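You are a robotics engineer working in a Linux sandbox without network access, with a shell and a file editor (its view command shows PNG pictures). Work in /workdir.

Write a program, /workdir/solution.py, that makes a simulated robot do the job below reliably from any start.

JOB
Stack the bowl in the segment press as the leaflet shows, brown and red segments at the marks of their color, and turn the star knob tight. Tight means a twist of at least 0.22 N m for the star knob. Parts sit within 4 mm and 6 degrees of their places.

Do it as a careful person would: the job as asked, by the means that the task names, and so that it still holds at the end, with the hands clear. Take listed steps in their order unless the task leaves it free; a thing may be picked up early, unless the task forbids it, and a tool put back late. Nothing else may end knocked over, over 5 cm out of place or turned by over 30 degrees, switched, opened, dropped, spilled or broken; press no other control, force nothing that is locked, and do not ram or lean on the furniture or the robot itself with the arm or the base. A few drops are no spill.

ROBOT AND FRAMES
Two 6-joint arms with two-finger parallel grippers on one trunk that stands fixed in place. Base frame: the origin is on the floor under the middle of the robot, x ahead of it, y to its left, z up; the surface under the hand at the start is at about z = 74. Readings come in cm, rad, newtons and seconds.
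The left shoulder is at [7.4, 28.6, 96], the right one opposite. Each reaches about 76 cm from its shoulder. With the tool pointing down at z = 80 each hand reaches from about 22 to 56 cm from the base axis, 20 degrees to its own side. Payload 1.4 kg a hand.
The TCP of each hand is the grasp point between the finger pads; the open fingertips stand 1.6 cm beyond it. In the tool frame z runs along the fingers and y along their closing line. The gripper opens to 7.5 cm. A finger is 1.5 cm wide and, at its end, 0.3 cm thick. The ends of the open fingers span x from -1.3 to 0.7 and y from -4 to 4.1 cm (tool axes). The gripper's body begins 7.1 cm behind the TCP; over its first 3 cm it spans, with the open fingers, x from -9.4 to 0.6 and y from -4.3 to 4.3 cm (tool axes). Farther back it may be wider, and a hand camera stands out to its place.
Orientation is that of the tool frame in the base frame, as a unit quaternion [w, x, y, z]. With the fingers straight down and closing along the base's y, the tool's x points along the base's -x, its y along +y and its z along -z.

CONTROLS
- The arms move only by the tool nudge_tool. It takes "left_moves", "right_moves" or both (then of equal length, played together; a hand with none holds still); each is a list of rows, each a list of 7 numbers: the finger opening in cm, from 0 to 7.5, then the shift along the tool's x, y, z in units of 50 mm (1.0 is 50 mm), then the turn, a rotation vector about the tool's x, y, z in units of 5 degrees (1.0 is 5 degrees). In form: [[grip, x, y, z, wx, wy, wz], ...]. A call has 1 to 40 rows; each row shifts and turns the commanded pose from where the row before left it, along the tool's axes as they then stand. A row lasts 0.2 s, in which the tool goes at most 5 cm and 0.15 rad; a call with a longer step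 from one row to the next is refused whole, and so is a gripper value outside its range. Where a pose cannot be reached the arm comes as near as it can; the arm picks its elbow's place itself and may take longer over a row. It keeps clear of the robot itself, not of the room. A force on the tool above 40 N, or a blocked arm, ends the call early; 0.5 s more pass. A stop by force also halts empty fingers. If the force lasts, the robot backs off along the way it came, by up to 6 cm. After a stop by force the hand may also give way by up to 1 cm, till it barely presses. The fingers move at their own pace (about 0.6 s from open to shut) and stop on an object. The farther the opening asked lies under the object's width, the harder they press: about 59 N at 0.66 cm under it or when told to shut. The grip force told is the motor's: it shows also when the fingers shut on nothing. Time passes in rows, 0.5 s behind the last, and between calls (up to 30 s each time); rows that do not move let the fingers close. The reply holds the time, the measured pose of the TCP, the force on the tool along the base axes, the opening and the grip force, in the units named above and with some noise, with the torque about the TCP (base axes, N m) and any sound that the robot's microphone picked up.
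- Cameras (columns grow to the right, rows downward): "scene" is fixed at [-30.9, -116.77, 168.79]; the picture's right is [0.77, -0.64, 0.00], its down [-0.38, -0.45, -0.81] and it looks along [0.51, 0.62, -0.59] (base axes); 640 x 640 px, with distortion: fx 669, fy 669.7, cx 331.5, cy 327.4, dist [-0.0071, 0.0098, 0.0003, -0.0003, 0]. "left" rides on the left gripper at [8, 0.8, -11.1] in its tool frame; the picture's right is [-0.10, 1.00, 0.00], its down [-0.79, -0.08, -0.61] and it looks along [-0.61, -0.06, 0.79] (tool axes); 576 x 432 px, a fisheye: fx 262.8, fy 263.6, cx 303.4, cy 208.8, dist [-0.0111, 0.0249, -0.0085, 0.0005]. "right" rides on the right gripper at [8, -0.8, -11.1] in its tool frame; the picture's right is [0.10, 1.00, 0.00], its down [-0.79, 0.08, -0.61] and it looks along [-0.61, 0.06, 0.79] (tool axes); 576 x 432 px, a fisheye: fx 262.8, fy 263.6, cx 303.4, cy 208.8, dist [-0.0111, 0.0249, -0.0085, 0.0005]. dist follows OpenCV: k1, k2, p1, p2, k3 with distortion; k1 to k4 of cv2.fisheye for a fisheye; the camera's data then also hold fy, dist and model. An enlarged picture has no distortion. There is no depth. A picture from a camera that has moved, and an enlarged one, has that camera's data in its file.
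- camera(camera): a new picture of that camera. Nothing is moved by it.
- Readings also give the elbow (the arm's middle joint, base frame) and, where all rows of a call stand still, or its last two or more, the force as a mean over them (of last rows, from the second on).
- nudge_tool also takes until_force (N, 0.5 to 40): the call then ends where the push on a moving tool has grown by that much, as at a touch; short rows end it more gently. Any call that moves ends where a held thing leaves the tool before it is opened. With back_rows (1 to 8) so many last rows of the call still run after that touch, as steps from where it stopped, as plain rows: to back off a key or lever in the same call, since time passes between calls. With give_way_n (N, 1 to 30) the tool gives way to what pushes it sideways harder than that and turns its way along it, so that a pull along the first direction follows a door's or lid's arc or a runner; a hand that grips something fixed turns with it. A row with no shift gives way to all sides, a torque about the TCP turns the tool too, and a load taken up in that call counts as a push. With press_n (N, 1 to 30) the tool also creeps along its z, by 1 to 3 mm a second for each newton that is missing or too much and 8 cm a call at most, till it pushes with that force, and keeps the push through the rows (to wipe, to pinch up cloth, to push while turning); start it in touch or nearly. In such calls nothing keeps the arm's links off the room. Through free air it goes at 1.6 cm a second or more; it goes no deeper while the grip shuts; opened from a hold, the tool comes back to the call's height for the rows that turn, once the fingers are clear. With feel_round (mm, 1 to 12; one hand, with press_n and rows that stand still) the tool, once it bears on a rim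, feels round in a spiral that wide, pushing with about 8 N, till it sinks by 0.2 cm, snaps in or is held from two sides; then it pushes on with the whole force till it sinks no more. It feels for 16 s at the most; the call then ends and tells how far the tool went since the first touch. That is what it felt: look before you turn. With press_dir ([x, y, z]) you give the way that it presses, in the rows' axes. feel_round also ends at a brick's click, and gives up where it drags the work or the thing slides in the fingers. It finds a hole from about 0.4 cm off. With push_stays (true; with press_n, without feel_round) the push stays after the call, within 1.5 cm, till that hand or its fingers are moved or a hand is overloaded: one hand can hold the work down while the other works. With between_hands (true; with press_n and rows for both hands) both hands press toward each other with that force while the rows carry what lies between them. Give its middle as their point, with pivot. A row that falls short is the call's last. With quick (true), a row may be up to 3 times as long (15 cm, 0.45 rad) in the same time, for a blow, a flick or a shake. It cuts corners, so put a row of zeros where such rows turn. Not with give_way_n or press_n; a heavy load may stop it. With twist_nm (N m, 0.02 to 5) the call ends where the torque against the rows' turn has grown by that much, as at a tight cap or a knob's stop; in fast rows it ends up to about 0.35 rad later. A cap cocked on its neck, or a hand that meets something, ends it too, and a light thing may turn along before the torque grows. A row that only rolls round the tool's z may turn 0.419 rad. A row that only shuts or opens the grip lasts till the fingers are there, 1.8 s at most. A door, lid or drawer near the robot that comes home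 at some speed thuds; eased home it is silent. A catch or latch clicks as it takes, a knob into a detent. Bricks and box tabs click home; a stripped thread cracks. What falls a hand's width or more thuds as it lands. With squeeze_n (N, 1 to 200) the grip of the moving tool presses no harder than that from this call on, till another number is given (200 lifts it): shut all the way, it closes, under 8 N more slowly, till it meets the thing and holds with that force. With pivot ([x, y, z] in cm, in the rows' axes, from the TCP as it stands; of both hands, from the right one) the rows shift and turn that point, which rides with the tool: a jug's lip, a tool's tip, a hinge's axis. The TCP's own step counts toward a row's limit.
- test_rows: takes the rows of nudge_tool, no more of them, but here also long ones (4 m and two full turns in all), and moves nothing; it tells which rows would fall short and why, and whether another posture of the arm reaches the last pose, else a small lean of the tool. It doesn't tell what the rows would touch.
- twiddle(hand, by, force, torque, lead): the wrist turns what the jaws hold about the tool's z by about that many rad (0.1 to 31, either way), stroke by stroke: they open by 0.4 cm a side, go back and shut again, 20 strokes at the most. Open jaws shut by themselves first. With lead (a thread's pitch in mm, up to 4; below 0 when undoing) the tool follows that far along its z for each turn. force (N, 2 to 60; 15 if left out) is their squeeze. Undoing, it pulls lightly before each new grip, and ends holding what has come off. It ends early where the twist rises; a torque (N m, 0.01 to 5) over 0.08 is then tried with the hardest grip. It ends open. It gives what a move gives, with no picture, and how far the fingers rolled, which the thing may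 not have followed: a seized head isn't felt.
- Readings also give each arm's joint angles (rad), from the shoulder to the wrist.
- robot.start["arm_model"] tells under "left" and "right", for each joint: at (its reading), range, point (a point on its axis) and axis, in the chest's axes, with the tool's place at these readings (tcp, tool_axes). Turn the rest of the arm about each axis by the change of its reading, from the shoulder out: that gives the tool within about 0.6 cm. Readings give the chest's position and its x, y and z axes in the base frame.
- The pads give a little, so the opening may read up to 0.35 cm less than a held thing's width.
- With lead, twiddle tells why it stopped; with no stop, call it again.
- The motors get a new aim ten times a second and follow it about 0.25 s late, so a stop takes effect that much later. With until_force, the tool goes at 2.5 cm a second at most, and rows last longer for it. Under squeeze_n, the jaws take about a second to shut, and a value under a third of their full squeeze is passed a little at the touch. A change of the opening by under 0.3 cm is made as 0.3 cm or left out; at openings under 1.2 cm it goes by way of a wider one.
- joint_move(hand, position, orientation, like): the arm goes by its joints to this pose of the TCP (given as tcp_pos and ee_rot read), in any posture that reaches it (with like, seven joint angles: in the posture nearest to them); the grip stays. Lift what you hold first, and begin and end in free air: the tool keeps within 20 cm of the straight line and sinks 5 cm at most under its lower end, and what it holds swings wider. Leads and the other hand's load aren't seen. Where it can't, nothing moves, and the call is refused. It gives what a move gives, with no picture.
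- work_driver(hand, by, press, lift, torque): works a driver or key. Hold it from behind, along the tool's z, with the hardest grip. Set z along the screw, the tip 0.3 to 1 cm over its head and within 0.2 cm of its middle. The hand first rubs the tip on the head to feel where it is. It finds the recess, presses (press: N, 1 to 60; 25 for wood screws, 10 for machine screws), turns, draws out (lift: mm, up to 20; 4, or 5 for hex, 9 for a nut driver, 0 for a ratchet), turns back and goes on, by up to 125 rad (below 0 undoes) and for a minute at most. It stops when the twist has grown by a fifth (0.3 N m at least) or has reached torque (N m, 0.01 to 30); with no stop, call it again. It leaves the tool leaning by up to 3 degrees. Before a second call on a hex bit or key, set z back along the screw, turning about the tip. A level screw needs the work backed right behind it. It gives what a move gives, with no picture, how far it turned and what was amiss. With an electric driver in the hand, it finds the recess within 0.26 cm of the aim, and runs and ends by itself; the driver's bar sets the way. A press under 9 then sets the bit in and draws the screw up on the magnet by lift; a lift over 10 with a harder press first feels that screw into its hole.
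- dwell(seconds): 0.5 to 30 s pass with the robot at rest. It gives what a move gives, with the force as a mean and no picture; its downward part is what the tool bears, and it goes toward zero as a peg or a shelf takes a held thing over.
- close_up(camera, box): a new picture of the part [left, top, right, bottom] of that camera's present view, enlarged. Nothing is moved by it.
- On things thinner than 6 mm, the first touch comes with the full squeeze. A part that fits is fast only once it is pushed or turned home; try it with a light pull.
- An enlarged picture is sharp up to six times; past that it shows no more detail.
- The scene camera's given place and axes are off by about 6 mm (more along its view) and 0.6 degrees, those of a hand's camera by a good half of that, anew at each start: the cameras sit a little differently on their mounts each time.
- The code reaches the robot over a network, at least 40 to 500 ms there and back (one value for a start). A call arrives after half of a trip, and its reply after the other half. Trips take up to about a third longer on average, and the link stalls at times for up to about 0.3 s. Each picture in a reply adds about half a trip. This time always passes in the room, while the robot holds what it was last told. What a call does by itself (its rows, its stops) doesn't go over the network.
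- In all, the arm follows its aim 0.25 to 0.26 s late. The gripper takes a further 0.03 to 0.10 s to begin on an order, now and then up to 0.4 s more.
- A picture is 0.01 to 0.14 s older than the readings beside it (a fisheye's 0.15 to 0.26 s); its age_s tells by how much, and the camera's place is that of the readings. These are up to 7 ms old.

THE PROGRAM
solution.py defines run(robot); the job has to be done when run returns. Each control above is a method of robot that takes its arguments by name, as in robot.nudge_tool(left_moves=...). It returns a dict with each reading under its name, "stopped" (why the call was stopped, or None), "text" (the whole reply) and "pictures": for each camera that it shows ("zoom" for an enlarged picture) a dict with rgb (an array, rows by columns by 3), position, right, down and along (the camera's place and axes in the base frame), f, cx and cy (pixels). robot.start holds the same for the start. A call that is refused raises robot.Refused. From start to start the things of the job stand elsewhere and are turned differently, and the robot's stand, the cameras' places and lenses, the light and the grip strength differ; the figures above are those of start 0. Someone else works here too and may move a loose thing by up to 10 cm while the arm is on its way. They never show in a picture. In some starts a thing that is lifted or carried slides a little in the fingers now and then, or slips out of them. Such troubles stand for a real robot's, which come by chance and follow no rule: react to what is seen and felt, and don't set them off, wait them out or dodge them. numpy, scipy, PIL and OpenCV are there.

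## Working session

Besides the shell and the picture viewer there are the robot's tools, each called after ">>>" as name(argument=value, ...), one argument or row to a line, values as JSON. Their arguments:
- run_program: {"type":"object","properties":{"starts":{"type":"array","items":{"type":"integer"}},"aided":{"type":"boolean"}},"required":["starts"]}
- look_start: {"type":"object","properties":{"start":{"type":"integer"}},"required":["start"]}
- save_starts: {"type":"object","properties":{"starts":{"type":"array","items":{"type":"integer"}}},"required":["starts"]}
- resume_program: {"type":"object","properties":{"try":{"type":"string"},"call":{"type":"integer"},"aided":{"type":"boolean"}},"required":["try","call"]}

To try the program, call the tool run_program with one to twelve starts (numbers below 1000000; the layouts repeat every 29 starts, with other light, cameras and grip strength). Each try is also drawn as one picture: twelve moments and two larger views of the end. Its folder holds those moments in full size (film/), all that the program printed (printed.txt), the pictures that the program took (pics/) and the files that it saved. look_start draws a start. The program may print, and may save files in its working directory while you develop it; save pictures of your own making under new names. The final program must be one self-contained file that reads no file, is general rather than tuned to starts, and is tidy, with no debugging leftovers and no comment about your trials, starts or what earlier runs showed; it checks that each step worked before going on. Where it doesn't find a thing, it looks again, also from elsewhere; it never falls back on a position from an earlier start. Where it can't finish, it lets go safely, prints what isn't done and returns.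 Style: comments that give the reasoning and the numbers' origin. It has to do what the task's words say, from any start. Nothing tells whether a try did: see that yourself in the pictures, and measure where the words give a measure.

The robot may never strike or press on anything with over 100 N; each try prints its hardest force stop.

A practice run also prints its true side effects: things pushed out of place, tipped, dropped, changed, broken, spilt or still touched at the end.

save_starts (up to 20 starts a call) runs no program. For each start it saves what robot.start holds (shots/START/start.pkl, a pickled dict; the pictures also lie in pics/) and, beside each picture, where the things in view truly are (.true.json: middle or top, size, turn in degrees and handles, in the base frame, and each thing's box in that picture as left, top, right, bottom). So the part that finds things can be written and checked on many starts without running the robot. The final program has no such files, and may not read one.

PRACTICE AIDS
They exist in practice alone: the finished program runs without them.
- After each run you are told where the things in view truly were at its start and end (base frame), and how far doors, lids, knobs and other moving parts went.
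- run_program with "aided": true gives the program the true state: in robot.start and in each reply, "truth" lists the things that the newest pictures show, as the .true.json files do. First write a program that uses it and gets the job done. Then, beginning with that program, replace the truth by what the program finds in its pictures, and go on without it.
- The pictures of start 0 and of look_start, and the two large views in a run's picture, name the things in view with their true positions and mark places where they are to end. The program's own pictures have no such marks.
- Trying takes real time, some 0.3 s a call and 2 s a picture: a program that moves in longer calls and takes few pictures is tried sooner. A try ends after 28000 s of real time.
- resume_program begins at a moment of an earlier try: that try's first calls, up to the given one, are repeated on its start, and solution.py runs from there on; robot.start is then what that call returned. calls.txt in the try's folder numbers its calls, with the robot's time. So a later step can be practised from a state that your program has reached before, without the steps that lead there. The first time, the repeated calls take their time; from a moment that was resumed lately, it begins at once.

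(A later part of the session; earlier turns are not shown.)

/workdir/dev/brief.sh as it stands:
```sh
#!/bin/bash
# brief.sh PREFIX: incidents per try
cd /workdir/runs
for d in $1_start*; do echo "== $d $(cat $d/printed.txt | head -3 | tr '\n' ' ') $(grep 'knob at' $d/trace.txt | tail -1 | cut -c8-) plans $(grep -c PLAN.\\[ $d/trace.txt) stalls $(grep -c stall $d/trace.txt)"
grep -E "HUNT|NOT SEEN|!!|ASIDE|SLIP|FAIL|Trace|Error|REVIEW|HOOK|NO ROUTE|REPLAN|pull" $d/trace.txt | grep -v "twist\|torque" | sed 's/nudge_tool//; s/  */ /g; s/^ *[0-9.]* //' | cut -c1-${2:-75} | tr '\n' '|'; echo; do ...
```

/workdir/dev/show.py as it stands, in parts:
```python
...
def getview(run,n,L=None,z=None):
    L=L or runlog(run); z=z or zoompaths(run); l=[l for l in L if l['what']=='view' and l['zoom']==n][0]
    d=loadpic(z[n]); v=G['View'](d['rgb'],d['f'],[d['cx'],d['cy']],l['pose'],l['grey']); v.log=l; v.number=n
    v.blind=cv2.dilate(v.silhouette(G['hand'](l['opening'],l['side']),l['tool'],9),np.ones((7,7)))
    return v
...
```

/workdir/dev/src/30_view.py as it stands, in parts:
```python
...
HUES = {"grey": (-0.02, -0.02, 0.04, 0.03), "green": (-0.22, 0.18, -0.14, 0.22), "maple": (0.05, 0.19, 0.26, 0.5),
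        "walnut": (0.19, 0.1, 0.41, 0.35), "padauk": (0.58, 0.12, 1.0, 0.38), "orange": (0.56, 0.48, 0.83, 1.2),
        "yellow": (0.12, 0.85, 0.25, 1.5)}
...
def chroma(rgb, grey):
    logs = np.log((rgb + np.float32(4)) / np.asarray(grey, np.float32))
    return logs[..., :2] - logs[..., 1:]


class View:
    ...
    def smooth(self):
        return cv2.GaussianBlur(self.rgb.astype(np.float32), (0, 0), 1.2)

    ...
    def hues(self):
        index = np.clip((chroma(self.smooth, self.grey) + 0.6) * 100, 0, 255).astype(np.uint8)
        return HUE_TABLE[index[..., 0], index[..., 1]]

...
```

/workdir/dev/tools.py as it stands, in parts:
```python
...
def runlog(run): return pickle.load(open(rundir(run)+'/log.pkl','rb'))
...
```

>>> run_program(
  starts=[146,147,148,149,150,152,154,156,158,160,162,168],
  aided=true,
)

```text
start 146: the program ran to its end; ended at 1594 s after 918 calls; force stops 0; side effects: none; picture: runs/030_start146/film.png
truly, at the start (base frame, cm): segment press middle [38.7, -20.0, 83.3], turned -90.0 degrees; maple segment middle [25.6, -4.8, 75.5], turned -109.0 degrees; walnut segment middle [29.8, 9.7, 76.6], turned 45.0 degrees; maple segment middle [31.5, -0.1, 76.6], turned -91.0 degrees; padauk segment middle [30.0, 15.6, 76.6], turned 150.0 degrees; maple segment middle [37.7, -5.0, 76.6], turned -89.0 degrees; walnut segment middle [35.8, 10.0, 76.6], turned -97.0 degrees; maple segment middle [36.8, 2.9, 76.6], turned 58.0 degrees; padauk segment middle [37.8, 22.7, 76.6], turned -34.0 degrees; maple segment middle [42.9, -7.0, 76.6], turned -33.0 degrees; walnut segment middle [43.9, 8.6, 76.6], turned -87.0 degrees; maple segment middle [42.7, 1.7, 76.6], turned -79.0 degrees; padauk segment middle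 [43.9, 15.4, 76.6], turned -95.0 degrees; centering spider middle [53.7, 3.4, 79.0], turned 149.0 degrees; large walnut ring middle [37.3, -40.0, 76.4], turned -90.0 degrees; middle maple ring middle [43.5, -62.5, 76.4], turned -2.0 degrees
truly, at the end (base frame, cm): segment press middle [38.7, -20.0, 83.3], turned -90.0 degrees; maple segment middle [42.1, -14.3, 79.1], turned -30.0 degrees; walnut segment middle [33.0, -16.6, 79.1], turned 60.0 degrees; maple segment middle [32.1, -19.9, 79.1], turned 90.0 degrees; padauk segment middle [33.0, -23.2, 79.1], turned 119.0 degrees; maple segment middle [42.0, -25.7, 79.1], turned -151.0 degrees; walnut segment middle [38.7, -26.6, 79.1], turned 180.0 degrees; maple segment middle [35.5, -14.2, 79.1], turned 30.0 degrees; padauk segment middle [44.4, -23.4, 79.1], turned -120.0 degrees; maple segment middle [45.3, -20.0, 79.1], turned -91.0 degrees; walnut segment middle [44.5, -16.7, 79.1], turned -60.0 degrees; maple segment middle [35.4, -25.7, 79.1], turned 150.0 degrees; padauk segment middle [38.8, -13.3, 79.1], turned 0.0 degrees; centering spider middle [37.8, -19.4, 82.2], turned 150.0 degrees; large walnut ring middle [38.8, -20.0, 81.1], turned 28.0 degrees; middle maple ring middle [38.9, -20.0, 83.0], turned -1.0 degrees

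start 147: the program ran to its end; ended at 2437 s after 1277 calls; force stops 0; side effects: none; picture: runs/030_start147/film.png
truly, at the start (base frame, cm): segment press middle [38.7, -20.0, 83.3], turned -90.0 degrees; maple segment middle [33.0, -6.1, 76.6], turned 160.0 degrees; walnut segment middle [31.5, 8.6, 76.6], turned -88.0 degrees; maple segment middle [24.7, 2.8, 75.2], turned 73.0 degrees; padauk segment middle [35.8, 22.4, 76.6], turned -99.0 degrees; maple segment middle [37.7, -5.0, 76.6], turned -89.0 degrees; walnut segment middle [37.7, 8.6, 76.6], turned -93.0 degrees; maple segment middle [37.7, 1.8, 76.6], turned -86.0 degrees; padauk segment middle [37.7, 15.4, 76.6], turned -90.0 degrees; maple segment middle [44.6, -2.1, 76.6], turned 71.0 degrees; walnut segment middle [45.1, 13.3, 76.6], turned 38.0 degrees; maple segment middle [43.7, 4.1, 76.6], turned -2.0 degrees; padauk segment middle [42.8, 25.8, 75.2], turned 19.0 degrees; centering spider middle [57.1, 3.9, 79.0], turned -107.0 degrees; large walnut ring middle [31.1, -38.7, 76.4], turned 179.0 degrees; middle maple ring middle [44.6, -58.6, 76.4], turned -165.0 degrees
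truly, at the end (base frame, cm): segment press middle [38.7, -20.0, 83.3], turned -90.0 degrees; maple segment middle [32.1, -19.9, 79.1], turned 90.0 degrees; walnut segment middle [38.6, -26.6, 79.1], turned 180.0 degrees; maple segment middle [35.4, -14.3, 79.1], turned -151.0 degrees; padauk segment middle [38.8, -13.4, 79.1], turned 0.0 degrees; maple segment middle [42.0, -25.8, 79.1], turned -150.0 degrees; walnut segment middle [44.5, -16.7, 79.1], turned -61.0 degrees; maple segment middle [35.4, -25.7, 79.1], turned 149.0 degrees; padauk segment middle [32.9, -23.3, 79.1], turned 119.0 degrees; maple segment middle [45.3, -20.0, 79.1], turned -90.0 degrees; walnut segment middle [33.0, -16.7, 79.1], turned 60.0 degrees; maple segment middle [42.1, -14.3, 79.1], turned -31.0 degrees; padauk segment middle [44.4, -23.4, 79.1], turned 60.0 degrees; centering spider middle [39.8, -19.4, 82.1], turned 29.0 degrees; large walnut ring middle [38.9, -20.0, 81.1], turned -61.0 degrees; middle maple ring middle [38.8, -20.0, 83.0], turned -91.0 degrees

start 148: the program ran to its end; ended at 1622 s after 826 calls; force stops 0; side effects: none; picture: runs/030_start148/film.png
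truly, at the start (base frame, cm): segment press middle [28.7, -20.0, 83.3], turned -90.0 degrees; maple segment middle [20.7, -3.1, 76.6], turned -65.0 degrees; walnut segment middle [20.0, 13.4, 76.6], turned 50.0 degrees; maple segment middle [20.1, 2.6, 76.6], turned -121.0 degrees; padauk segment middle [23.1, 27.9, 75.1], turned 2.0 degrees; maple segment middle [27.7, -5.0, 76.6], turned -89.0 degrees; walnut segment middle [27.7, 8.6, 76.6], turned -93.0 degrees; maple segment middle [27.7, 1.8, 76.6], turned -86.0 degrees; padauk segment middle [27.7, 15.4, 76.6], turned -90.0 degrees; maple segment middle [34.4, -2.5, 76.6], turned 161.0 degrees; walnut segment middle [33.9, 8.6, 76.6], turned -87.0 degrees; maple segment middle [34.9, 3.5, 76.6], turned 0.0 degrees; padauk segment middle [32.4, 21.5, 76.6], turned -154.0 degrees; centering spider middle [51.6, 4.7, 79.0], turned 138.0 degrees; large walnut ring middle [27.3, -40.0, 76.4], turned -90.0 degrees; middle maple ring middle [35.1, -60.9, 76.4], turned -165.0 degrees
truly, at the end (base frame, cm): segment press middle [28.7, -20.0, 83.3], turned -90.0 degrees; maple segment middle [20.7, -3.1, 76.6], turned -65.0 degrees; walnut segment middle [23.0, -16.7, 79.1], turned 60.0 degrees; maple segment middle [25.3, -25.7, 79.1], turned 150.0 degrees; padauk segment middle [22.9, -23.3, 79.1], turned -60.0 degrees; maple segment middle [32.0, -25.7, 79.1], turned -150.0 degrees; walnut segment middle [28.7, -26.6, 79.1], turned 180.0 degrees; maple segment middle [25.4, -14.3, 79.1], turned 30.0 degrees; padauk segment middle [28.7, -13.4, 79.1], turned 0.0 degrees; maple segment middle [35.3, -20.0, 79.1], turned -90.0 degrees; walnut segment middle [34.5, -16.7, 79.1], turned -60.0 degrees; maple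 segment middle [32.0, -14.2, 79.1], turned -30.0 degrees; padauk segment middle [34.4, -23.3, 79.1], turned -119.0 degrees; centering spider middle [51.6, 4.7, 79.0], turned 138.0 degrees; large walnut ring middle [27.3, -40.0, 76.4], turned -90.0 degrees; middle maple ring middle [35.1, -60.9, 76.4], turned -165.0 degrees
Stopped: dev: too many failures
Not done: 1 x maple segment not in the press
Not done: 1 x spider not in the press
Not done: 1 x walnut ring not in the press
Not done: 1 x maple ring not in the press
Not done: 1 x padauk ring not in the press
Not done: 1 x base disc not in the press
Not done: 1 x washer not in the press
Not done: 1 x star knob not in the press
Not done: the star knob is not tight

start 149: the program ran to its end; ended at 1844 s after 993 calls; force stops 1, the hardest at 40 N; side effects: none; picture: runs/030_start149/film.png
truly, at the start (base frame, cm): segment press middle [38.7, -20.0, 83.3], turned -90.0 degrees; maple segment middle [31.5, -5.0, 76.6], turned -95.0 degrees; walnut segment middle [31.8, 10.2, 76.6], turned -91.0 degrees; maple segment middle [29.8, 0.3, 76.6], turned 38.0 degrees; padauk segment middle [25.8, 16.0, 75.2], turned 92.0 degrees; maple segment middle [37.7, -5.0, 76.6], turned -89.0 degrees; walnut segment middle [37.2, 10.0, 76.6], turned 44.0 degrees; maple segment middle [37.7, 1.8, 76.6], turned -86.0 degrees; padauk segment middle [35.6, 15.3, 76.6], turned 90.0 degrees; maple segment middle [43.9, -5.0, 76.6], turned -94.0 degrees; walnut segment middle [43.7, 10.9, 76.6], turned -95.0 degrees; maple segment middle [43.9, 1.8, 76.6], turned -91.0 degrees; padauk segment middle [45.1, 16.6, 76.6], turned -175.0 degrees; centering spider middle [61.3, -3.2, 79.0], turned -107.0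 degrees; large walnut ring middle [37.3, -40.0, 76.4], turned -90.0 degrees; middle maple ring middle [45.0, -55.5, 76.4], turned -90.0 degrees
truly, at the end (base frame, cm): segment press middle [38.7, -20.0, 83.3], turned -90.0 degrees; maple segment middle [32.1, -19.9, 79.1], turned 90.0 degrees; walnut segment middle [38.6, -26.6, 79.1], turned 180.0 degrees; maple segment middle [35.4, -14.3, 79.1], turned 30.0 degrees; padauk segment middle [44.4, -23.3, 79.1], turned -120.0 degrees; maple segment middle [35.3, -25.7, 79.1], turned 150.0 degrees; walnut segment middle [44.5, -16.7, 79.1], turned -60.0 degrees; maple segment middle [41.9, -25.8, 79.1], turned -150.0 degrees; padauk segment middle [38.7, -13.4, 79.1], turned 0.0 degrees; maple segment middle [45.3, -20.1, 79.1], turned -90.0 degrees; walnut segment middle [33.0, -16.6, 79.1], turned 60.0 degrees; maple segment middle [42.1, -14.3, 79.1], turned -30.0 degrees; padauk segment middle [33.0, -23.2, 79.1], turned 120.0 degrees; centering spider middle [37.7, -19.4, 82.1], turned 149.0 degrees; large walnut ring middle [38.8, -19.9, 81.1], turned 29.0 degrees; middle maple ring middle [38.8, -20.0, 83.0], turned -151.0 degrees

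start 150: the program ran to its end; ended at 1669 s after 958 calls; force stops 0; side effects: none; picture: runs/030_start150/film.png
truly, at the start (base frame, cm): segment press middle [36.3, -21.6, 83.3], turned -92.0 degrees; maple segment middle [29.6, -6.4, 76.6], turned -97.0 degrees; walnut segment middle [28.7, 8.1, 76.6], turned 8.0 degrees; maple segment middle [29.8, 0.4, 76.6], turned -94.0 degrees; padauk segment middle [28.3, 16.0, 76.6], turned -160.0 degrees; maple segment middle [35.8, -6.6, 76.6], turned -91.0 degrees; walnut segment middle [36.2, 7.0, 76.6], turned -95.0 degrees; maple segment middle [34.8, -0.7, 76.6], turned -167.0 degrees; padauk segment middle [37.3, 16.0, 76.6], turned 54.0 degrees; maple segment middle [42.0, -6.8, 76.6], turned -96.0 degrees; walnut segment middle [42.4, 6.8, 76.6], turned -89.0 degrees; maple segment middle [40.4, 0.5, 76.6], turned -71.0 degrees; padauk segment middle [43.2, 24.2, 75.2], turned -164.0 degrees; centering spider middle [58.6, -3.5, 79.0], turned -91.0 degrees; large walnut ring middle [34.3, -41.6, 76.4], turned -92.0 degrees; middle maple ring middle [41.5, -57.3, 76.4], turned -92.0 degrees
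truly, at the end (base frame, cm): segment press middle [36.3, -21.6, 83.3], turned -92.0 degrees; maple segment middle [29.7, -21.4, 79.1], turned 88.0 degrees; walnut segment middle [30.7, -18.1, 79.1], turned 58.0 degrees; maple segment middle [39.8, -16.0, 79.1], turned -32.0 degrees; padauk segment middle [30.4, -24.7, 79.1], turned 118.0 degrees; maple segment middle [32.8, -27.2, 79.1], turned 148.0 degrees; walnut segment middle [36.1, -28.3, 79.1], turned 178.0 degrees; maple segment middle [39.4, -27.5, 79.1], turned -152.0 degrees; padauk segment middle [36.5, -15.0, 79.1], turned -2.0 degrees; maple segment middle [43.0, -21.9, 79.1], turned -92.0 degrees; walnut segment middle [42.1, -18.6, 79.1], turned -62.0 degrees; maple segment middle [33.2, -15.8, 79.1], turned 28.0 degrees; padauk segment middle [41.9, -25.2, 79.1], turned -122.0 degrees; centering spider middle [37.3, -21.2, 82.1], turned 28.0 degrees; large walnut ring middle [36.3, -21.7, 81.1], turned -4.0 degrees; middle maple ring middle [36.4, -21.7, 83.0], turned 28.0 degrees

start 152: the program ran to its end; ended at 1959 s after 1063 calls; force stops 0; side effects: none; picture: runs/030_start152/film.png
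truly, at the start (base frame, cm): segment press middle [38.7, 30.0, 83.3], turned -90.0 degrees; maple segment middle [31.5, 45.0, 76.6], turned -95.0 degrees; walnut segment middle [31.5, 58.6, 76.6], turned -88.0 degrees; maple segment middle [31.5, 51.8, 76.6], turned -92.0 degrees; padauk segment middle [30.4, 74.1, 76.1], turned -58.0 degrees; maple segment middle [37.7, 45.0, 76.6], turned -89.0 degrees; walnut segment middle [37.7, 58.6, 76.6], turned -93.0 degrees; maple segment middle [37.7, 51.8, 76.6], turned -86.0 degrees; padauk segment middle [38.1, 72.1, 76.6], turned -36.0 degrees; maple segment middle [43.9, 45.0, 76.6], turned -94.0 degrees; walnut segment middle [44.8, 58.1, 76.6], turned 5.0 degrees; maple segment middle [42.1, 51.2, 76.6], turned -102.0 degrees; padauk segment middle [43.1, 75.1, 75.2], turned -151.0 degrees; centering spider middle [62.0, 63.7, 79.0], turned 152.0 degrees; large walnut ring middle [37.3, 10.0, 76.4], turned -90.0 degrees; middle maple ring middle [45.0, -5.5, 76.4], turned -90.0 degrees
truly, at the end (base frame, cm): segment press middle [38.7, 30.0, 83.3], turned -90.0 degrees; maple segment middle [45.3, 29.9, 79.1], turned -90.0 degrees; walnut segment middle [44.4, 33.2, 79.1], turned -60.0 degrees; maple segment middle [42.0, 35.7, 79.1], turned -30.0 degrees; padauk segment middle [44.4, 26.6, 79.1], turned -120.0 degrees; maple segment middle [32.0, 30.0, 79.1], turned 89.0 degrees; walnut segment middle [38.6, 23.4, 79.1], turned 180.0 degrees; maple segment middle [35.4, 35.7, 79.1], turned 29.0 degrees; padauk segment middle [32.9, 26.7, 79.1], turned 120.0 degrees; maple segment middle [35.3, 24.2, 79.1], turned 150.0 degrees; walnut segment middle [33.0, 33.3, 79.1], turned 60.0 degrees; maple segment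 middle [41.9, 24.2, 79.1], turned -150.0 degrees; padauk segment middle [38.7, 36.6, 79.1], turned -1.0 degrees; centering spider middle [37.7, 30.5, 82.1], turned 150.0 degrees; large walnut ring middle [38.7, 29.9, 81.1], turned 28.0 degrees; middle maple ring middle [38.7, 29.9, 83.0], turned -122.0 degrees

start 154: the program ran to its end; ended at 1511 s after 890 calls; force stops 0; side effects: none; picture: runs/030_start154/film.png
truly, at the start (base frame, cm): segment press middle [37.2, 32.6, 83.3], turned -89.0 degrees; maple segment middle [29.6, 47.4, 76.6], turned -94.0 degrees; walnut segment middle [29.3, 61.0, 76.6], turned -87.0 degrees; maple segment middle [29.4, 54.2, 76.6], turned -91.0 degrees; padauk segment middle [31.0, 72.4, 76.6], turned 180.0 degrees; maple segment middle [35.8, 47.5, 76.6], turned -88.0 degrees; walnut segment middle [36.9, 66.3, 76.6], turned 68.0 degrees; maple segment middle [37.3, 58.3, 76.6], turned -93.0 degrees; padauk segment middle [39.7, 73.7, 76.6], turned -3.0 degrees; maple segment middle [42.0, 47.7, 76.6], turned -93.0 degrees; walnut segment middle [41.7, 61.3, 76.6], turned -86.0 degrees; maple segment middle [41.8, 54.5, 76.6], turned -90.0 degrees; padauk segment middle [41.5, 68.1, 76.6], turned -94.0 degrees; centering spider middle [57.2, 59.8, 79.0], turned 7.0 degrees; large walnut ring middle [36.2, 12.5, 76.4], turned -89.0 degrees; middle maple ring middle [44.8, -6.1, 76.4], turned -18.0 degrees
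truly, at the end (base frame, cm): segment press middle [37.2, 32.6, 83.3], turned -89.0 degrees; maple segment middle [30.6, 32.4, 79.1], turned 91.0 degrees; walnut segment middle [37.3, 25.9, 79.1], turned -179.0 degrees; maple segment middle [40.6, 26.9, 79.1], turned -149.0 degrees; padauk segment middle [31.5, 29.1, 79.1], turned 122.0 degrees; maple segment middle [43.8, 32.7, 79.1], turned -89.0 degrees; walnut segment middle [31.4, 35.7, 79.1], turned 61.0 degrees; maple segment middle [40.3, 38.4, 79.1], turned -29.0 degrees; padauk segment middle [37.0, 39.2, 79.1], turned 1.0 degrees; maple segment middle [34.0, 26.8, 79.1], turned 152.0 degrees; walnut segment middle [42.9, 35.9, 79.1], turned -59.0 degrees; maple segment middle [33.7, 38.2, 79.1], turned 31.0 degrees; padauk segment middle [43.0, 29.3, 79.1], turned -119.0 degrees; centering spider middle [37.2, 31.4, 82.1], turned -89.0 degrees; large walnut ring middle [37.3, 32.6, 81.1], turned 31.0 degrees; middle maple ring middle [37.3, 32.6, 83.0], turned -59.0 degrees

start 156: the program ran to its end; ended at 1653 s after 918 calls; force stops 0; side effects: none; picture: runs/030_start156/film.png
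truly, at the start (base frame, cm): segment press middle [38.7, -20.0, 83.3], turned -90.0 degrees; maple segment middle [33.2, -4.6, 76.6], turned 118.0 degrees; walnut segment middle [30.3, 7.2, 76.6], turned -57.0 degrees; maple segment middle [31.5, 1.8, 76.6], turned -92.0 degrees; padauk segment middle [30.4, 21.7, 76.6], turned -169.0 degrees; maple segment middle [37.7, -5.0, 76.6], turned -89.0 degrees; walnut segment middle [38.9, 9.5, 76.6], turned -116.0 degrees; maple segment middle [39.0, 0.8, 76.6], turned -38.0 degrees; padauk segment middle [35.8, 15.4, 76.6], turned 39.0 degrees; maple segment middle [43.9, -5.0, 76.6], turned -94.0 degrees; walnut segment middle [43.9, 8.6, 76.6], turned -87.0 degrees; maple segment middle [43.9, 1.8, 76.6], turned -91.0 degrees; padauk segment middle [42.9, 18.3, 76.6], turned -171.0 degrees; centering spider middle [63.2, 2.5, 79.0], turned -10.0 degrees; large walnut ring middle [37.3, -40.0, 76.4], turned -90.0 degrees; middle maple ring middle [46.5, -63.7, 76.3], turned -107.0 degrees
truly, at the end (base frame, cm): segment press middle [38.7, -20.0, 83.3], turned -90.0 degrees; maple segment middle [42.1, -14.3, 79.1], turned -30.0 degrees; walnut segment middle [44.5, -16.7, 79.1], turned -60.0 degrees; maple segment middle [32.1, -19.9, 79.1], turned 90.0 degrees; padauk segment middle [44.4, -23.3, 79.1], turned -120.0 degrees; maple segment middle [42.0, -25.7, 79.1], turned -150.0 degrees; walnut segment middle [38.6, -26.6, 79.1], turned 180.0 degrees; maple segment middle [35.4, -14.2, 79.1], turned 30.0 degrees; padauk segment middle [38.8, -13.3, 79.1], turned -1.0 degrees; maple segment middle [45.3, -20.0, 79.1], turned -91.0 degrees; walnut segment middle [33.0, -16.6, 79.1], turned 60.0 degrees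; maple segment middle [35.4, -25.7, 79.1], turned 149.0 degrees; padauk segment middle [33.0, -23.2, 79.1], turned 120.0 degrees; centering spider middle [38.7, -21.1, 82.1], turned -91.0 degrees; large walnut ring middle [38.8, -20.1, 81.1], turned 29.0 degrees; middle maple ring middle [38.8, -20.0, 83.0], turned -61.0 degrees

start 158: the program ran to its end; ended at 1622 s after 935 calls; force stops 0; side effects: none; picture: runs/030_start158/film.png
truly, at the start (base frame, cm): segment press middle [38.7, -20.0, 83.3], turned -90.0 degrees; maple segment middle [25.5, -6.3, 75.5], turned -62.0 degrees; walnut segment middle [30.4, 10.2, 76.6], turned 31.0 degrees; maple segment middle [31.5, 1.8, 76.6], turned -92.0 degrees; padauk segment middle [31.2, 25.5, 75.5], turned 178.0 degrees; maple segment middle [37.7, -5.0, 76.6], turned -89.0 degrees; walnut segment middle [38.5, 11.2, 76.6], turned -83.0 degrees; maple segment middle [37.7, 1.8, 76.6], turned -86.0 degrees; padauk segment middle [37.1, 17.2, 76.6], turned -40.0 degrees; maple segment middle [43.9, -5.0, 76.6], turned -94.0 degrees; walnut segment middle [45.9, 8.6, 76.6], turned -56.0 degrees; maple segment middle [43.9, 1.8, 76.6], turned -91.0 degrees; padauk segment middle [43.3, 22.3, 76.6], turned -76.0 degrees; centering spider middle [58.7, 11.3, 79.0], turned 48.0 degrees; large walnut ring middle [37.3, -40.0, 76.4], turned -90.0 degrees; middle maple ring middle [46.0, -59.2, 76.4], turned 122.0 degrees
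truly, at the end (base frame, cm): segment press middle [38.7, -20.0, 83.3], turned -90.0 degrees; maple segment middle [35.4, -14.2, 79.1], turned -150.0 degrees; walnut segment middle [33.0, -16.6, 79.1], turned 60.0 degrees; maple segment middle [32.1, -19.9, 79.1], turned 90.0 degrees; padauk segment middle [44.4, -23.4, 79.1], turned -120.0 degrees; maple segment middle [42.0, -25.8, 79.1], turned -150.0 degrees; walnut segment middle [38.6, -26.6, 79.1], turned 180.0 degrees; maple segment middle [42.1, -14.3, 79.1], turned -30.0 degrees; padauk segment middle [38.7, -13.3, 79.1], turned 0.0 degrees; maple segment middle [45.3, -20.0, 79.1], turned -90.0 degrees; walnut segment middle [44.5, -16.7, 79.1], turned -60.0 degrees; maple segment middle [35.3, -25.7, 79.1], turned 150.0 degrees; padauk segment middle [33.0, -23.2, 79.1], turned 120.0 degrees; centering spider middle [37.7, -19.4, 82.1], turned 149.0 degrees; large walnut ring middle [38.7, -20.1, 81.1], turned -1.0 degrees; middle maple ring middle [38.7, -20.1, 83.0], turned 59.0 degrees

start 160: the program ran to its end; ended at 1543 s after 856 calls; force stops 0; side effects: none; picture: runs/030_start160/film.png
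truly, at the start (base frame, cm): segment press middle [38.7, 30.0, 83.3], turned -90.0 degrees; maple segment middle [31.5, 45.0, 76.6], turned -95.0 degrees; walnut segment middle [31.5, 58.6, 76.6], turned -88.0 degrees; maple segment middle [31.5, 51.8, 76.6], turned -92.0 degrees; padauk segment middle [29.1, 66.6, 76.6], turned -14.0 degrees; maple segment middle [37.7, 45.0, 76.6], turned -89.0 degrees; walnut segment middle [37.7, 58.6, 76.6], turned -93.0 degrees; maple segment middle [37.7, 51.8, 76.6], turned -86.0 degrees; padauk segment middle [39.0, 71.1, 76.6], turned 123.0 degrees; maple segment middle [45.5, 43.1, 76.6], turned 6.0 degrees; walnut segment middle [42.3, 60.2, 76.6], turned -9.0 degrees; maple segment middle [43.6, 55.0, 76.6], turned -11.0 degrees; padauk segment middle [46.4, 76.9, 75.2], turned 12.0 degrees; centering spider middle [56.7, 61.0, 79.0], turned -138.0 degrees; large walnut ring middle [37.3, 10.0, 76.4], turned -90.0 degrees; middle maple ring middle [45.0, -5.5, 76.4], turned -90.0 degrees
truly, at the end (base frame, cm): segment press middle [38.7, 30.0, 83.3], turned -90.0 degrees; maple segment middle [32.1, 30.1, 79.1], turned 90.0 degrees; walnut segment middle [38.6, 23.4, 79.1], turned 180.0 degrees; maple segment middle [42.0, 24.3, 79.1], turned -150.0 degrees; padauk segment middle [38.8, 36.6, 79.1], turned 0.0 degrees; maple segment middle [35.3, 24.3, 79.1], turned 150.0 degrees; walnut segment middle [44.5, 33.3, 79.1], turned -60.0 degrees; maple segment middle [42.1, 35.7, 79.1], turned -31.0 degrees; padauk segment middle [32.9, 26.8, 79.1], turned 120.0 degrees; maple segment middle [35.4, 35.8, 79.1], turned 30.0 degrees; walnut segment middle [33.0, 33.3, 79.1], turned 59.0 degrees; maple segment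 middle [45.4, 29.9, 79.1], turned -90.0 degrees; padauk segment middle [44.4, 26.6, 79.1], turned -120.0 degrees; centering spider middle [37.7, 30.5, 82.1], turned 150.0 degrees; large walnut ring middle [38.8, 29.9, 81.1], turned 28.0 degrees; middle maple ring middle [38.8, 29.9, 83.0], turned -121.0 degrees

start 162: the program ran to its end; ended at 1682 s after 1041 calls; force stops 0; side effects: none; picture: runs/030_start162/film.png
truly, at the start (base frame, cm): segment press middle [38.7, -20.0, 83.3], turned -90.0 degrees; maple segment middle [25.4, -6.4, 75.2], turned 93.0 degrees; walnut segment middle [31.5, 8.6, 76.6], turned -88.0 degrees; maple segment middle [31.5, 1.8, 76.6], turned -92.0 degrees; padauk segment middle [31.5, 15.4, 76.6], turned -85.0 degrees; maple segment middle [39.4, -6.0, 76.6], turned 103.0 degrees; walnut segment middle [38.9, 9.3, 76.6], turned -156.0 degrees; maple segment middle [37.7, 1.8, 76.6], turned -86.0 degrees; padauk segment middle [39.3, 25.6, 75.2], turned -13.0 degrees; maple segment middle [43.9, -5.0, 76.6], turned -94.0 degrees; walnut segment middle [43.9, 8.6, 76.6], turned -87.0 degrees; maple segment middle [43.9, 1.8, 76.6], turned -91.0 degrees; padauk segment middle [41.4, 18.2, 76.6], turned 131.0 degrees; centering spider middle [53.3, 13.8, 79.0], turned 14.0 degrees; large walnut ring middle [37.3, -40.0, 76.4], turned -90.0 degrees; middle maple ring middle [45.0, -55.5, 76.4], turned -90.0 degrees
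truly, at the end (base frame, cm): segment press middle [38.7, -20.0, 83.3], turned -90.0 degrees; maple segment middle [42.1, -14.3, 79.1], turned 150.0 degrees; walnut segment middle [38.6, -26.7, 79.1], turned 180.0 degrees; maple segment middle [42.0, -25.8, 79.1], turned -150.0 degrees; padauk segment middle [33.0, -23.3, 79.1], turned 120.0 degrees; maple segment middle [35.4, -14.2, 79.1], turned 30.0 degrees; walnut segment middle [44.5, -16.8, 79.1], turned -60.0 degrees; maple segment middle [35.4, -25.7, 79.1], turned 150.0 degrees; padauk segment middle [44.4, -23.4, 79.1], turned 60.0 degrees; maple segment middle [32.1, -20.0, 79.1], turned 89.0 degrees; walnut segment middle [33.0, -16.7, 79.1], turned 60.0 degrees; maple segment middle [45.4, -20.1, 79.1], turned -90.0 degrees; padauk segment middle [38.8, -13.4, 79.1], turned 0.0 degrees; centering spider middle [38.7, -21.2, 82.1], turned -90.0 degrees; large walnut ring middle [38.8, -20.0, 81.1], turned 59.0 degrees; middle maple ring middle [38.7, -20.0, 83.0], turned -152.0 degrees

start 168: the program ran to its end; ended at 1885 s after 1131 calls; force stops 0; side effects: none; picture: runs/030_start168/film.png
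truly, at the start (base frame, cm): segment press middle [38.7, -20.0, 83.3], turned -90.0 degrees; maple segment middle [24.9, -3.5, 75.5], turned -81.0 degrees; walnut segment middle [31.5, 8.6, 76.6], turned -88.0 degrees; maple segment middle [26.3, 0.2, 75.2], turned 100.0 degrees; padauk segment middle [34.9, 21.4, 76.6], turned -137.0 degrees; maple segment middle [37.7, -5.0, 76.6], turned -89.0 degrees; walnut segment middle [37.7, 8.6, 76.6], turned -93.0 degrees; maple segment middle [37.7, 1.8, 76.6], turned -86.0 degrees; padauk segment middle [37.7, 15.4, 76.6], turned -90.0 degrees; maple segment middle [43.9, -5.0, 76.6], turned -94.0 degrees; walnut segment middle [43.9, 8.6, 76.6], turned -87.0 degrees; maple segment middle [43.9, 1.8, 76.6], turned -91.0 degrees; padauk segment middle [42.5, 24.0, 76.1], turned 38.0 degrees; centering spider middle [57.9, 7.2, 79.0], turned 149.0 degrees; large walnut ring middle [37.3, -40.0, 76.4], turned -90.0 degrees; middle maple ring middle [45.0, -55.5, 76.4], turned -90.0 degrees
truly, at the end (base frame, cm): segment press middle [38.7, -20.0, 83.3], turned -90.0 degrees; maple segment middle [35.4, -14.3, 79.1], turned 29.0 degrees; walnut segment middle [38.7, -26.6, 79.1], turned 180.0 degrees; maple segment middle [42.1, -14.3, 79.1], turned -30.0 degrees; padauk segment middle [33.0, -23.3, 79.1], turned 120.0 degrees; maple segment middle [42.0, -25.8, 79.1], turned -150.0 degrees; walnut segment middle [44.5, -16.7, 79.1], turned -60.0 degrees; maple segment middle [45.4, -20.1, 79.1], turned -90.0 degrees; padauk segment middle [38.8, -13.4, 79.1], turned 0.0 degrees; maple segment middle [35.3, -25.7, 79.1], turned 150.0 degrees; walnut segment middle [33.0, -16.7, 79.1], turned 60.0 degrees; maple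 segment middle [32.2, -20.0, 79.1], turned 90.0 degrees; padauk segment middle [44.4, -23.4, 79.1], turned -120.0 degrees; centering spider middle [37.8, -19.4, 82.1], turned 150.0 degrees; large walnut ring middle [38.8, -20.0, 81.1], turned 89.0 degrees; middle maple ring middle [38.9, -19.9, 83.0], turned -151.0 degrees
```

```bash
cd /workdir/dev; cp -r src src_run030; ./brief.sh 030 60 | cut -c1-900; echo; awk '/PLAN/{n++} n>=14' ../runs/030_start148/trace.txt | grep -v "gate\|step\|down\|held" | tail -60 | cut -c1-190
```

```text
== 030_start146  z320 knob at [  0.1  -0.1 162.7] plans 25 stalls 24
z47 PICK FAILED 4.22|z138 REPLAN False|z287 PICK FAILED 5.27|
== 030_start147  z481 knob at [ -0.   -0.6 162.4] plans 27 stalls 71
z58 REPLAN False|z242 REPLAN True|z306 REPLAN True|z384 PRESS NOT SEEN|
== 030_start148 Stopped: dev: too many failures Not done: 1 x maple segment not in the press Not done: 1 x spider not in the press   plans 34 stalls 18
z98 HUNT maple segment [34.2 4. 77.2] False|z129 HUNT maple segment [19.8 2.8 76.4] False|z143 HUNT maple segment [27.5 2.1 77. ] False|z163 HUNT maple segment [34.9 3.4 76.6] False|z202 PICK FAILED 4.2|z202 HUNT maple segment [19.9 2.6 76.6] False|z205 PICK FAILED 4.2|z206 PICK FAILED 4.2|z206 HUNT maple segment [19.8 2.7 77.3] False|z208 PICK FAILED 4.2|z208 HUNT maple segment [20. 2.9 76.8] False|z211 !! stopped in row 8 (left hand): the held thing left th|z211 SLIPPED 0.0 [21.1 3.5 82.8]|z211 HUNT maple segment [20.5 2.4 81.2] False|z213 PICK FAILED 4.2|z213 HUNT maple segment [18.7 6.3 76.7] False|z217 PICK FAILED 4.2|z217 HUNT maple segment [19.9 5.7 76.8] False|z220 PICK FAILED 4.2|z220 HUNT maple segment [18.9 6.2 76.6] False|z238 PICK FAILED 4.2|z238 HUNT maple segment [22.9 6.3 77.2] False|z251 PICK FAILED 3.5|z251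 HUNT maple segment [20.4 -2.8 77. ] False|z261 PICK FAILED 3.1|
== 030_start149  z348 knob at [  0.   -0.1 162.3] plans 28 stalls 27
z33 REPLAN False|z51 REPLAN False|z77 PICK FAILED 4.22|z118 PICK FAILED 4.01|z230 PICK FAILED 2.42|z231 PICK FAILED 2.42|z234 PRESS NOT SEEN|z258 !! stops so far: 1, the hardest at 40 N stopped in row |z322 pull [ 1. -0.4 8.1 -0.3 -0.1 -0.2]|z345 !! right hand out of reach, approached as far as the ar|
== 030_start150  z331 knob at [  0.5  -0.1 162.5] plans 26 stalls 25
z45 REPLAN False|z178 REPLAN False|z218 PICK FAILED 2.4|z255 REPLAN False|z264 PICK FAILED 6.65|z265 PICK FAILED 6.65|
== 030_start152  z381 knob at [  0.   -0.3 161.9] plans 29 stalls 29
z21 HUNT padauk segment None False|z269 PICK FAILED 3.55|z269 HUNT spider [63.4 63. 79.8] False|z277 PRESS NOT SEEN|z315 REPLAN False|z315 SET ASIDE|z315 HUNT padauk ring [37.8 2.8 77.7] False|z327 PICK FAILED 6.61|
== 030_start154  z312 knob at [  0.7  -0.2 162.7] plans 26 stalls 19
z79 REPLAN False|z249 PICK FAILED 4.33|z251 REPLAN False|z287 PICK FAILED 6.09|
== 030_start156  z326 knob at [  0.1  -0.4 162.5] plans 23 stalls 22
z219 PRESS NOT SEEN|z246 REPLAN False|z246 SET ASIDE|z246 HUNT maple ring [35.8 3.9 78.1] False|z301 PICK FAILED 6.17|
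== 030_start158  z320 knob at [ -0.   -0.2 162.4] plans 24 stalls 21
z143 REPLAN False|z225 PRESS NOT SEEN|
== 030_start160  z288 knob at [  0.1  -0.3 161.7] plans 24 stalls 13
z219 REPLAN False|
== 030_start162  z366 knob at [  0.1   0.2 162. ] plans 28 stalls 29
z33 REPLAN False|z111 PICK FAILED 3.99|z263 PRESS NOT SEEN|
== 030_start168  z393 knob at [  0.1  -0.7 162.6] plans 34 stalls 33
z58 PICK FAILED 4.21|z108 REPLAN False|z124 PICK FAILED 4.1|z129 PICK FAILED 4.21|z198 REPLAN False|z232 PICK FAILED 2.9|z295 PRESS NOT SEEN|

1148.5 z237    level right 5.29 5.15
1148.5 z237 PLAN [call 614] maple segment [22.9  6.3 77.2] t2 lean 2 pinch 0 right -> seat 150 effort 0 lean 0 cost 10 cpu 174 wall 1516
1159.2 z238    refit TARGET maple segment [22.9  6.3 77.2] 0.43 [ 2.3  0.3 -0.4 -0.5 -1.1 -0.2]
1159.2 z238 PICK FAILED 4.2
1159.2 z238 HUNT maple segment [22.9  6.3 77.2] False
1172.6 z239   -> [23.5  6.2 76.8]
1172.6 z239 PLAN [call 617] maple segment [23.5  6.2 76.8] t1 lean 1 pinch 0 right -> seat 150 effort 0 lean 0 cost 10 cpu 175 wall 1532
1186.2 z240    refit TARGET maple segment [23.5  6.2 76.8] 0.56 [-3.2  1.   3.5  0.8 -0.   0. ]
1195.7 z241    narrow right [23.1  6.1 82.9] [ 25.1 -25.8  85.2]
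1221.1 z250 LEFT maple segment [ 0.2 -0.3  0.   0.2  0.3  0.2] 0.8 93
1221.1 z250 PLAN [call 650] maple segment [20.4 -2.8 77. ] t1 lean 11 pinch 6 right -> [23.  -2.3] t0 effort 2 lean 10 cost 27 cpu 180 wall 1591
1221.1 z250    narrow right [ 24.9 -25.9  85.1] [20.6 -3.  83. ]
1231.6 z251    refit TARGET maple segment [20.4 -2.8 77. ] 0.37 [-0.7 -0.8 -0.4  0.2 -0.2  0.9]
1231.6 z251 PICK FAILED 3.5
1231.6 z251 HUNT maple segment [20.4 -2.8 77. ] False
1257.8 z260   -> [20.8 -2.8 76.5]
1257.8 z260 PLAN [call 652] maple segment [20.8 -2.8 76.5] t0 lean 15 pinch 0 right -> [23.  -2.3] t0 effort 2 lean 15 cost 25 cpu 186 wall 1625
1271.8 z261    refit TARGET maple segment [20.8 -2.8 76.5] 0.15 [-18.4 -10.2   3.   38.9 -77.7   3.2]
1271.8 z261 PICK FAILED 3.1
1271.8 z261 HUNT maple segment [20.8 -2.8 76.5] False
1299.2 z270   -> [20.9 -2.8 76.5]
1299.2 z270 PLAN [call 671] maple segment [20.9 -2.8 76.5] t0 lean 15 pinch 0 right -> [23.  -2.3] t0 effort 2 lean 15 cost 25 cpu 192 wall 1660
1314.0 z271    refit TARGET maple segment [20.9 -2.8 76.5] 0.15 [-17.1  -1.2   3.9  76.7 -63.1 -75. ]
1314.0 z271 PICK FAILED 3.1
1314.0 z271 HUNT maple segment [20.9 -2.8 76.5] False
1340.9 z280   -> [20.9 -2.7 76.5]
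1340.9 z280 PLAN [call 690] maple segment [20.9 -2.7 76.5] t0 lean 15 pinch 0 right -> [23.  -2.3] t0 effort 2 lean 15 cost 25 cpu 196 wall 1693
1355.2 z281    refit TARGET maple segment [20.9 -2.7 76.5] 0.16 [-17.   -6.5   0.8 -24.   86.4 -15.2]
1355.2 z281 PICK FAILED 3.1
1355.2 z281 HUNT maple segment [20.9 -2.7 76.5] False
1383.2 z290   -> [20.9 -2.8 76.5]
1383.2 z290 PLAN [call 709] maple segment [20.9 -2.8 76.5] t0 lean 15 pinch 0 right -> [23.  -2.3] t0 effort 2 lean 15 cost 25 cpu 201 wall 1731
1398.1 z291    refit TARGET maple segment [20.9 -2.8 76.5] 0.16 [-17.8  -5.2   0.5 -20.2  88.3 -18.6]
1398.1 z291 PICK FAILED 3.1
1398.1 z291 HUNT maple segment [20.9 -2.8 76.5] False
1426.0 z300   -> [20.9 -2.8 76.5]
1426.0 z300 PLAN [call 728] maple segment [20.9 -2.8 76.5] t0 lean 15 pinch 0 right -> [23.  -2.3] t0 effort 2 lean 15 cost 25 cpu 208 wall 1767
1440.5 z301    refit TARGET maple segment [20.9 -2.8 76.5] 0.13 [-16.5   4.5  -1.7   0.2  -0.1 -29.7]
1440.5 z301 PICK FAILED 3.1
1440.5 z301 HUNT maple segment [20.9 -2.8 76.5] False
1468.5 z310   -> [20.9 -2.9 76.5]
1468.5 z310 PLAN [call 747] maple segment [20.9 -2.9 76.5] t0 lean 15 pinch 0 right -> [23.  -2.3] t0 effort 2 lean 15 cost 25 cpu 213 wall 1803
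1482.2 z311    refit TARGET maple segment [20.9 -2.9 76.5] 0.13 [ -13.4    9.5    2.3   -0.3    0.2 -103.9]
1482.2 z311 PICK FAILED 3.1
1482.2 z311 HUNT maple segment [20.9 -2.9 76.5] False
1508.8 z320   -> [20.9 -2.8 76.5]
1508.8 z320 PLAN [call 766] maple segment [20.9 -2.8 76.5] t0 lean 15 pinch 0 right -> [23.  -2.3] t0 effort 2 lean 15 cost 25 cpu 218 wall 1836
1522.9 z321    refit TARGET maple segment [20.9 -2.8 76.5] 0.18 [-17.   -6.1  -0.1 -23.9  86.4 -15.1]
1522.9 z321 PICK FAILED 3.1
1522.9 z321 HUNT maple segment [20.9 -2.8 76.5] False
1556.5 z330   -> [20.8 -2.7 76.5]
1556.5 z330 PLAN [call 785] maple segment [20.8 -2.7 76.5] t0 lean 15 pinch 0 right -> [23.  -2.3] t0 effort 2 lean 15 cost 25 cpu 224 wall 1873
1570.8 z331    refit TARGET maple segment [20.8 -2.7 76.5] 0.12 [-17.9  -6.5  -0.1 -20.   88.5 -18.4]
1570.8 z331 PICK FAILED 3.1
1570.8 z331 HUNT maple segment [20.8 -2.7 76.5] False
1599.1 z340   -> [20.8 -2.8 76.5]
1599.1 z340 PLAN [call 804] maple segment [20.8 -2.8 76.5] t0 lean 15 pinch 0 right -> [23.  -2.3] t0 effort 2 lean 15 cost 25 cpu 229 wall 1907
1613.3 z341    refit TARGET maple segment [20.8 -2.8 76.5] 0.12 [-17.2  -5.5  -0.6 -19.9  88.3 -18.3]
1613.3 z341 PICK FAILED 3.1
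1622.4 z341 END cpu 229.93 wall 1920.47
```

```bash
cd /workdir/dev; sed -n 1,30p show.py | cut -c1-200; python3 show.py 30_148 3 480 raw 202 205 238 251 261 271
```

```text
"""python3 show.py RUN cols size [raw] [crop=x0,y0,x1,y1] z1 z2 .. -> /tmp/a.png with the logged fits drawn"""
import sys; sys.path.insert(0,'/workdir/dev')
from tools import *
G={}; loadsrc(G)
KINDS={k.name:k for k in G['STOCK']}
def getview(run,n,L=None,z=None):
    L=L or runlog(run); z=z or zoompaths(run); l=[l for l in L if l['what']=='view' and l['zoom']==n][0]
    d=loadpic(z[n]); v=G['View'](d['rgb'],d['f'],[d['cx'],d['cy']],l['pose'],l['grey']); v.log=l; v.number=n
    v.blind=cv2.dilate(v.silhouette(G['hand'](l['opening'],l['side']),l['tool'],9),np.ones((7,7)))
    return v
def overlay(v,items,k=2,g=.7):
    im=cv2.resize(gamma(v.rgb,g),None,fx=k,fy=k,interpolation=cv2.INTER_CUBIC)
    for shape,T,col in items:
        idx=shape.visible(G['carry'](G['inverse'](T),v.eye))
        for p in v.project(G['carry'](T,shape.points[idx])):
            cv2.circle(im,tuple(np.clip(((p+.5)*k-.5)*4,-1e5,1e5).round().astype(int).tolist()),2*k,col,-1,cv2.LINE_AA,2)
    return im
def sheet(ims,cols,size,out='/tmp/a.png'):
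    ims=[cv2.resize(i,(size,int(size*i.shape[0]/i.shape[1])),interpolation=cv2.INTER_AREA) for i in ims]
    h=max(i.shape[0] for i in ims); ims=[np.pad(i,((0,h-i.shape[0]),(0,0),(0,0))) for i in ims]
    ims+=[np.zeros_like(ims[0])]*(-len(ims)%cols)
    Image.fromarray(np.vstack([np.hstack(ims[i:i+cols]) for i in range(0,len(ims),cols)])).save(out)
if __name__=='__main__':
    run,cols,size=sys.argv[1],int(sys.argv[2]),int(sys.argv[3]); L=runlog(run); z=zoompaths(run); ims=[]; raw=False; crop=None
    for a in sys.argv[4:]:
        if a in('raw','fit'): raw=a=='raw'; continue
        if a.startswith('crop='): crop=[int(x) for x in a[5:].split(',')] if a[5:] else None; continue
        n=int(a); v=getview(run,n,L,z)
        items=[] if raw else [((G['PRESS'] if f['kind']=='press' else KINDS[f['kind']].shape),v.pose@f['pose'],{'press':(0,255,255),'held':(255,0,255)}.get(f['tag'],(0,255,0))) for f in L if f['what']
        k=2 if not crop else 3
```

View /tmp/a.png

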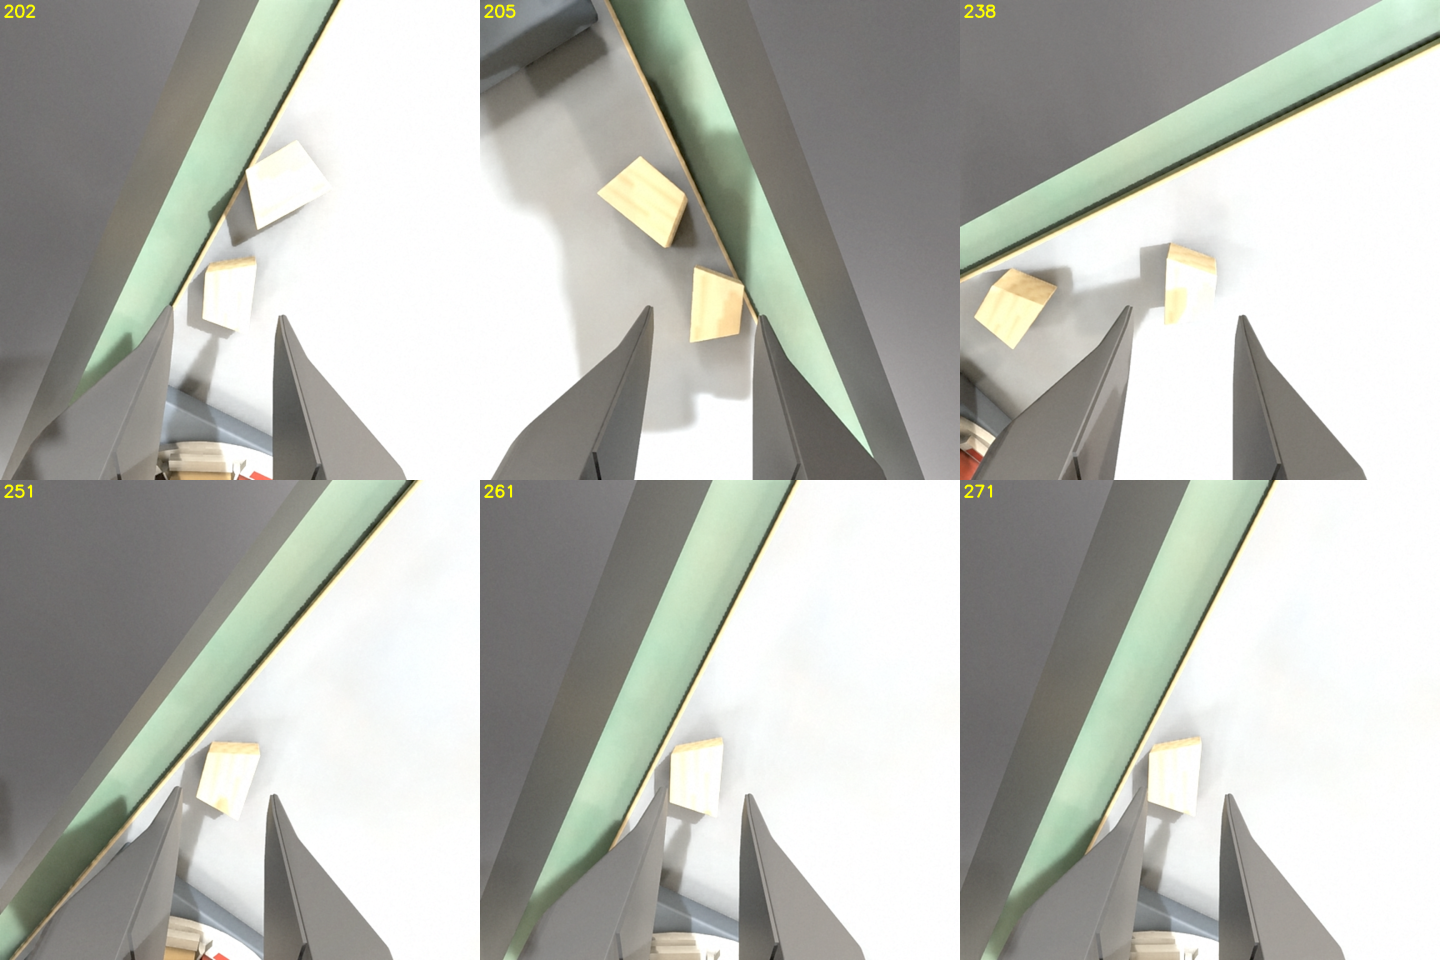

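```bash
cd /workdir/dev; cat offline.py | cut -c1-220 | head -40; cat > t_clip.py <<'E'
from offline import *
np.set_printoptions(suppress=True,linewidth=220,precision=2)
run='30_148'; L=runlog(run)
for z,(x,y) in ((202,(230,300)),(205,(240,305)),(238,(235,275)),(251,(230,300)),(261,(218,297)),(261,(300,297)),(261,(255,250))):
    v=getview(run,z); x,y=int(x*1.2),int(y*1.2)
    print(z,v.smooth[y,x],list(HUES)[v.hues[y,x]],chroma(v.smooth[y,x],v.grey),v.grey,'clipped',(v.rgb.max(-1)>=250).mean().round(2))
E
python3 t_clip.py
```

```text
"""job,L=world('13_9',call): a Job with the state saved at (or before) that call; getview(run,n) for its pictures"""
from show import *
globals().update(G)
class Fake:
    Refused=Exception
    def __init__(s,start): s.start=start
def say(*a): pass
G['say']=say; G['MM']=[10,10,10,57,57,57]; G['notefit']=lambda *a,**k:None
def states(run): return sorted(int(os.path.basename(p)[6:-4]) for p in glob.glob(rundir(run)+'/state_*.pkl'))
def world(run,call=10**9):
    c=max(s for s in states(run) if s<=call); d=pickle.load(open(f'{rundir(run)}/state_{c}.pkl','rb'))
    job=Job(Fake(pickle.load(open(rundir(run)+'/start.pkl','rb')))); room=job.room; seats=[s for step in job.steps for s in step]
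    for a,s in zip(job.arms,d['arms']): a.__dict__.update(s)
    job.gauge.state[:]=d['gauge'][0]; job.gauge.covariance=d['gauge'][1]; room.press=d['press']
    room.ground=g=Ground.__new__(Ground); g.__dict__.update(d['ground']); g.field=Solids(g.field); g.solids=Solids(g.solids)
    for s in d['things']:
        t=Thing(KINDS[s['kind']],None); t.__dict__.update({k:v for k,v in s.items() if k not in('kind','at')}); room.things.append(t)
        for i in s['at']:
            if len(seats)>i and seats[i].kind is t.kind: seats[i].thing=t
    return job
def tilt_of(T): return round(float(np.degrees(np.arccos(min(1,abs(T[2,2]))))))
def closeup(v,kind,T,label,r=None):
    s=v.towards(T[:3,3],r or 1.6*kind.radius,100/(r or 1.6*kind.radius)); im=overlay(s,[(kind.shape,T,(0,255,0))],1,.7); cv2.putText(im,label,(3,14),0,.45,(255,255,0),1); return im
202 [254.36 254.21 254.33] grey [-0. -0.] [259. 258. 258.] clipped 0.39
205 [254.56 251.83 178.82] maple [0.01 0.34] [259. 258. 258.] clipped 0.14
238 [254.05 254.4  254.13] grey [-0.01  0.  ] [259. 258. 258.] clipped 0.43
251 [254.42 254.11 247.76] grey [-0.    0.02] [259. 258. 258.] clipped 0.28
261 [254.21 254.35 246.42] grey [-0.    0.03] [259. 258. 258.] clipped 0.41
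261 [246.39 248.48 243.34] grey [-0.01  0.02] [259. 258. 258.] clipped 0.41
261 [236.38 238.94 236.4 ] grey [-0.01  0.01] [259. 258. 258.] clipped 0.41
```

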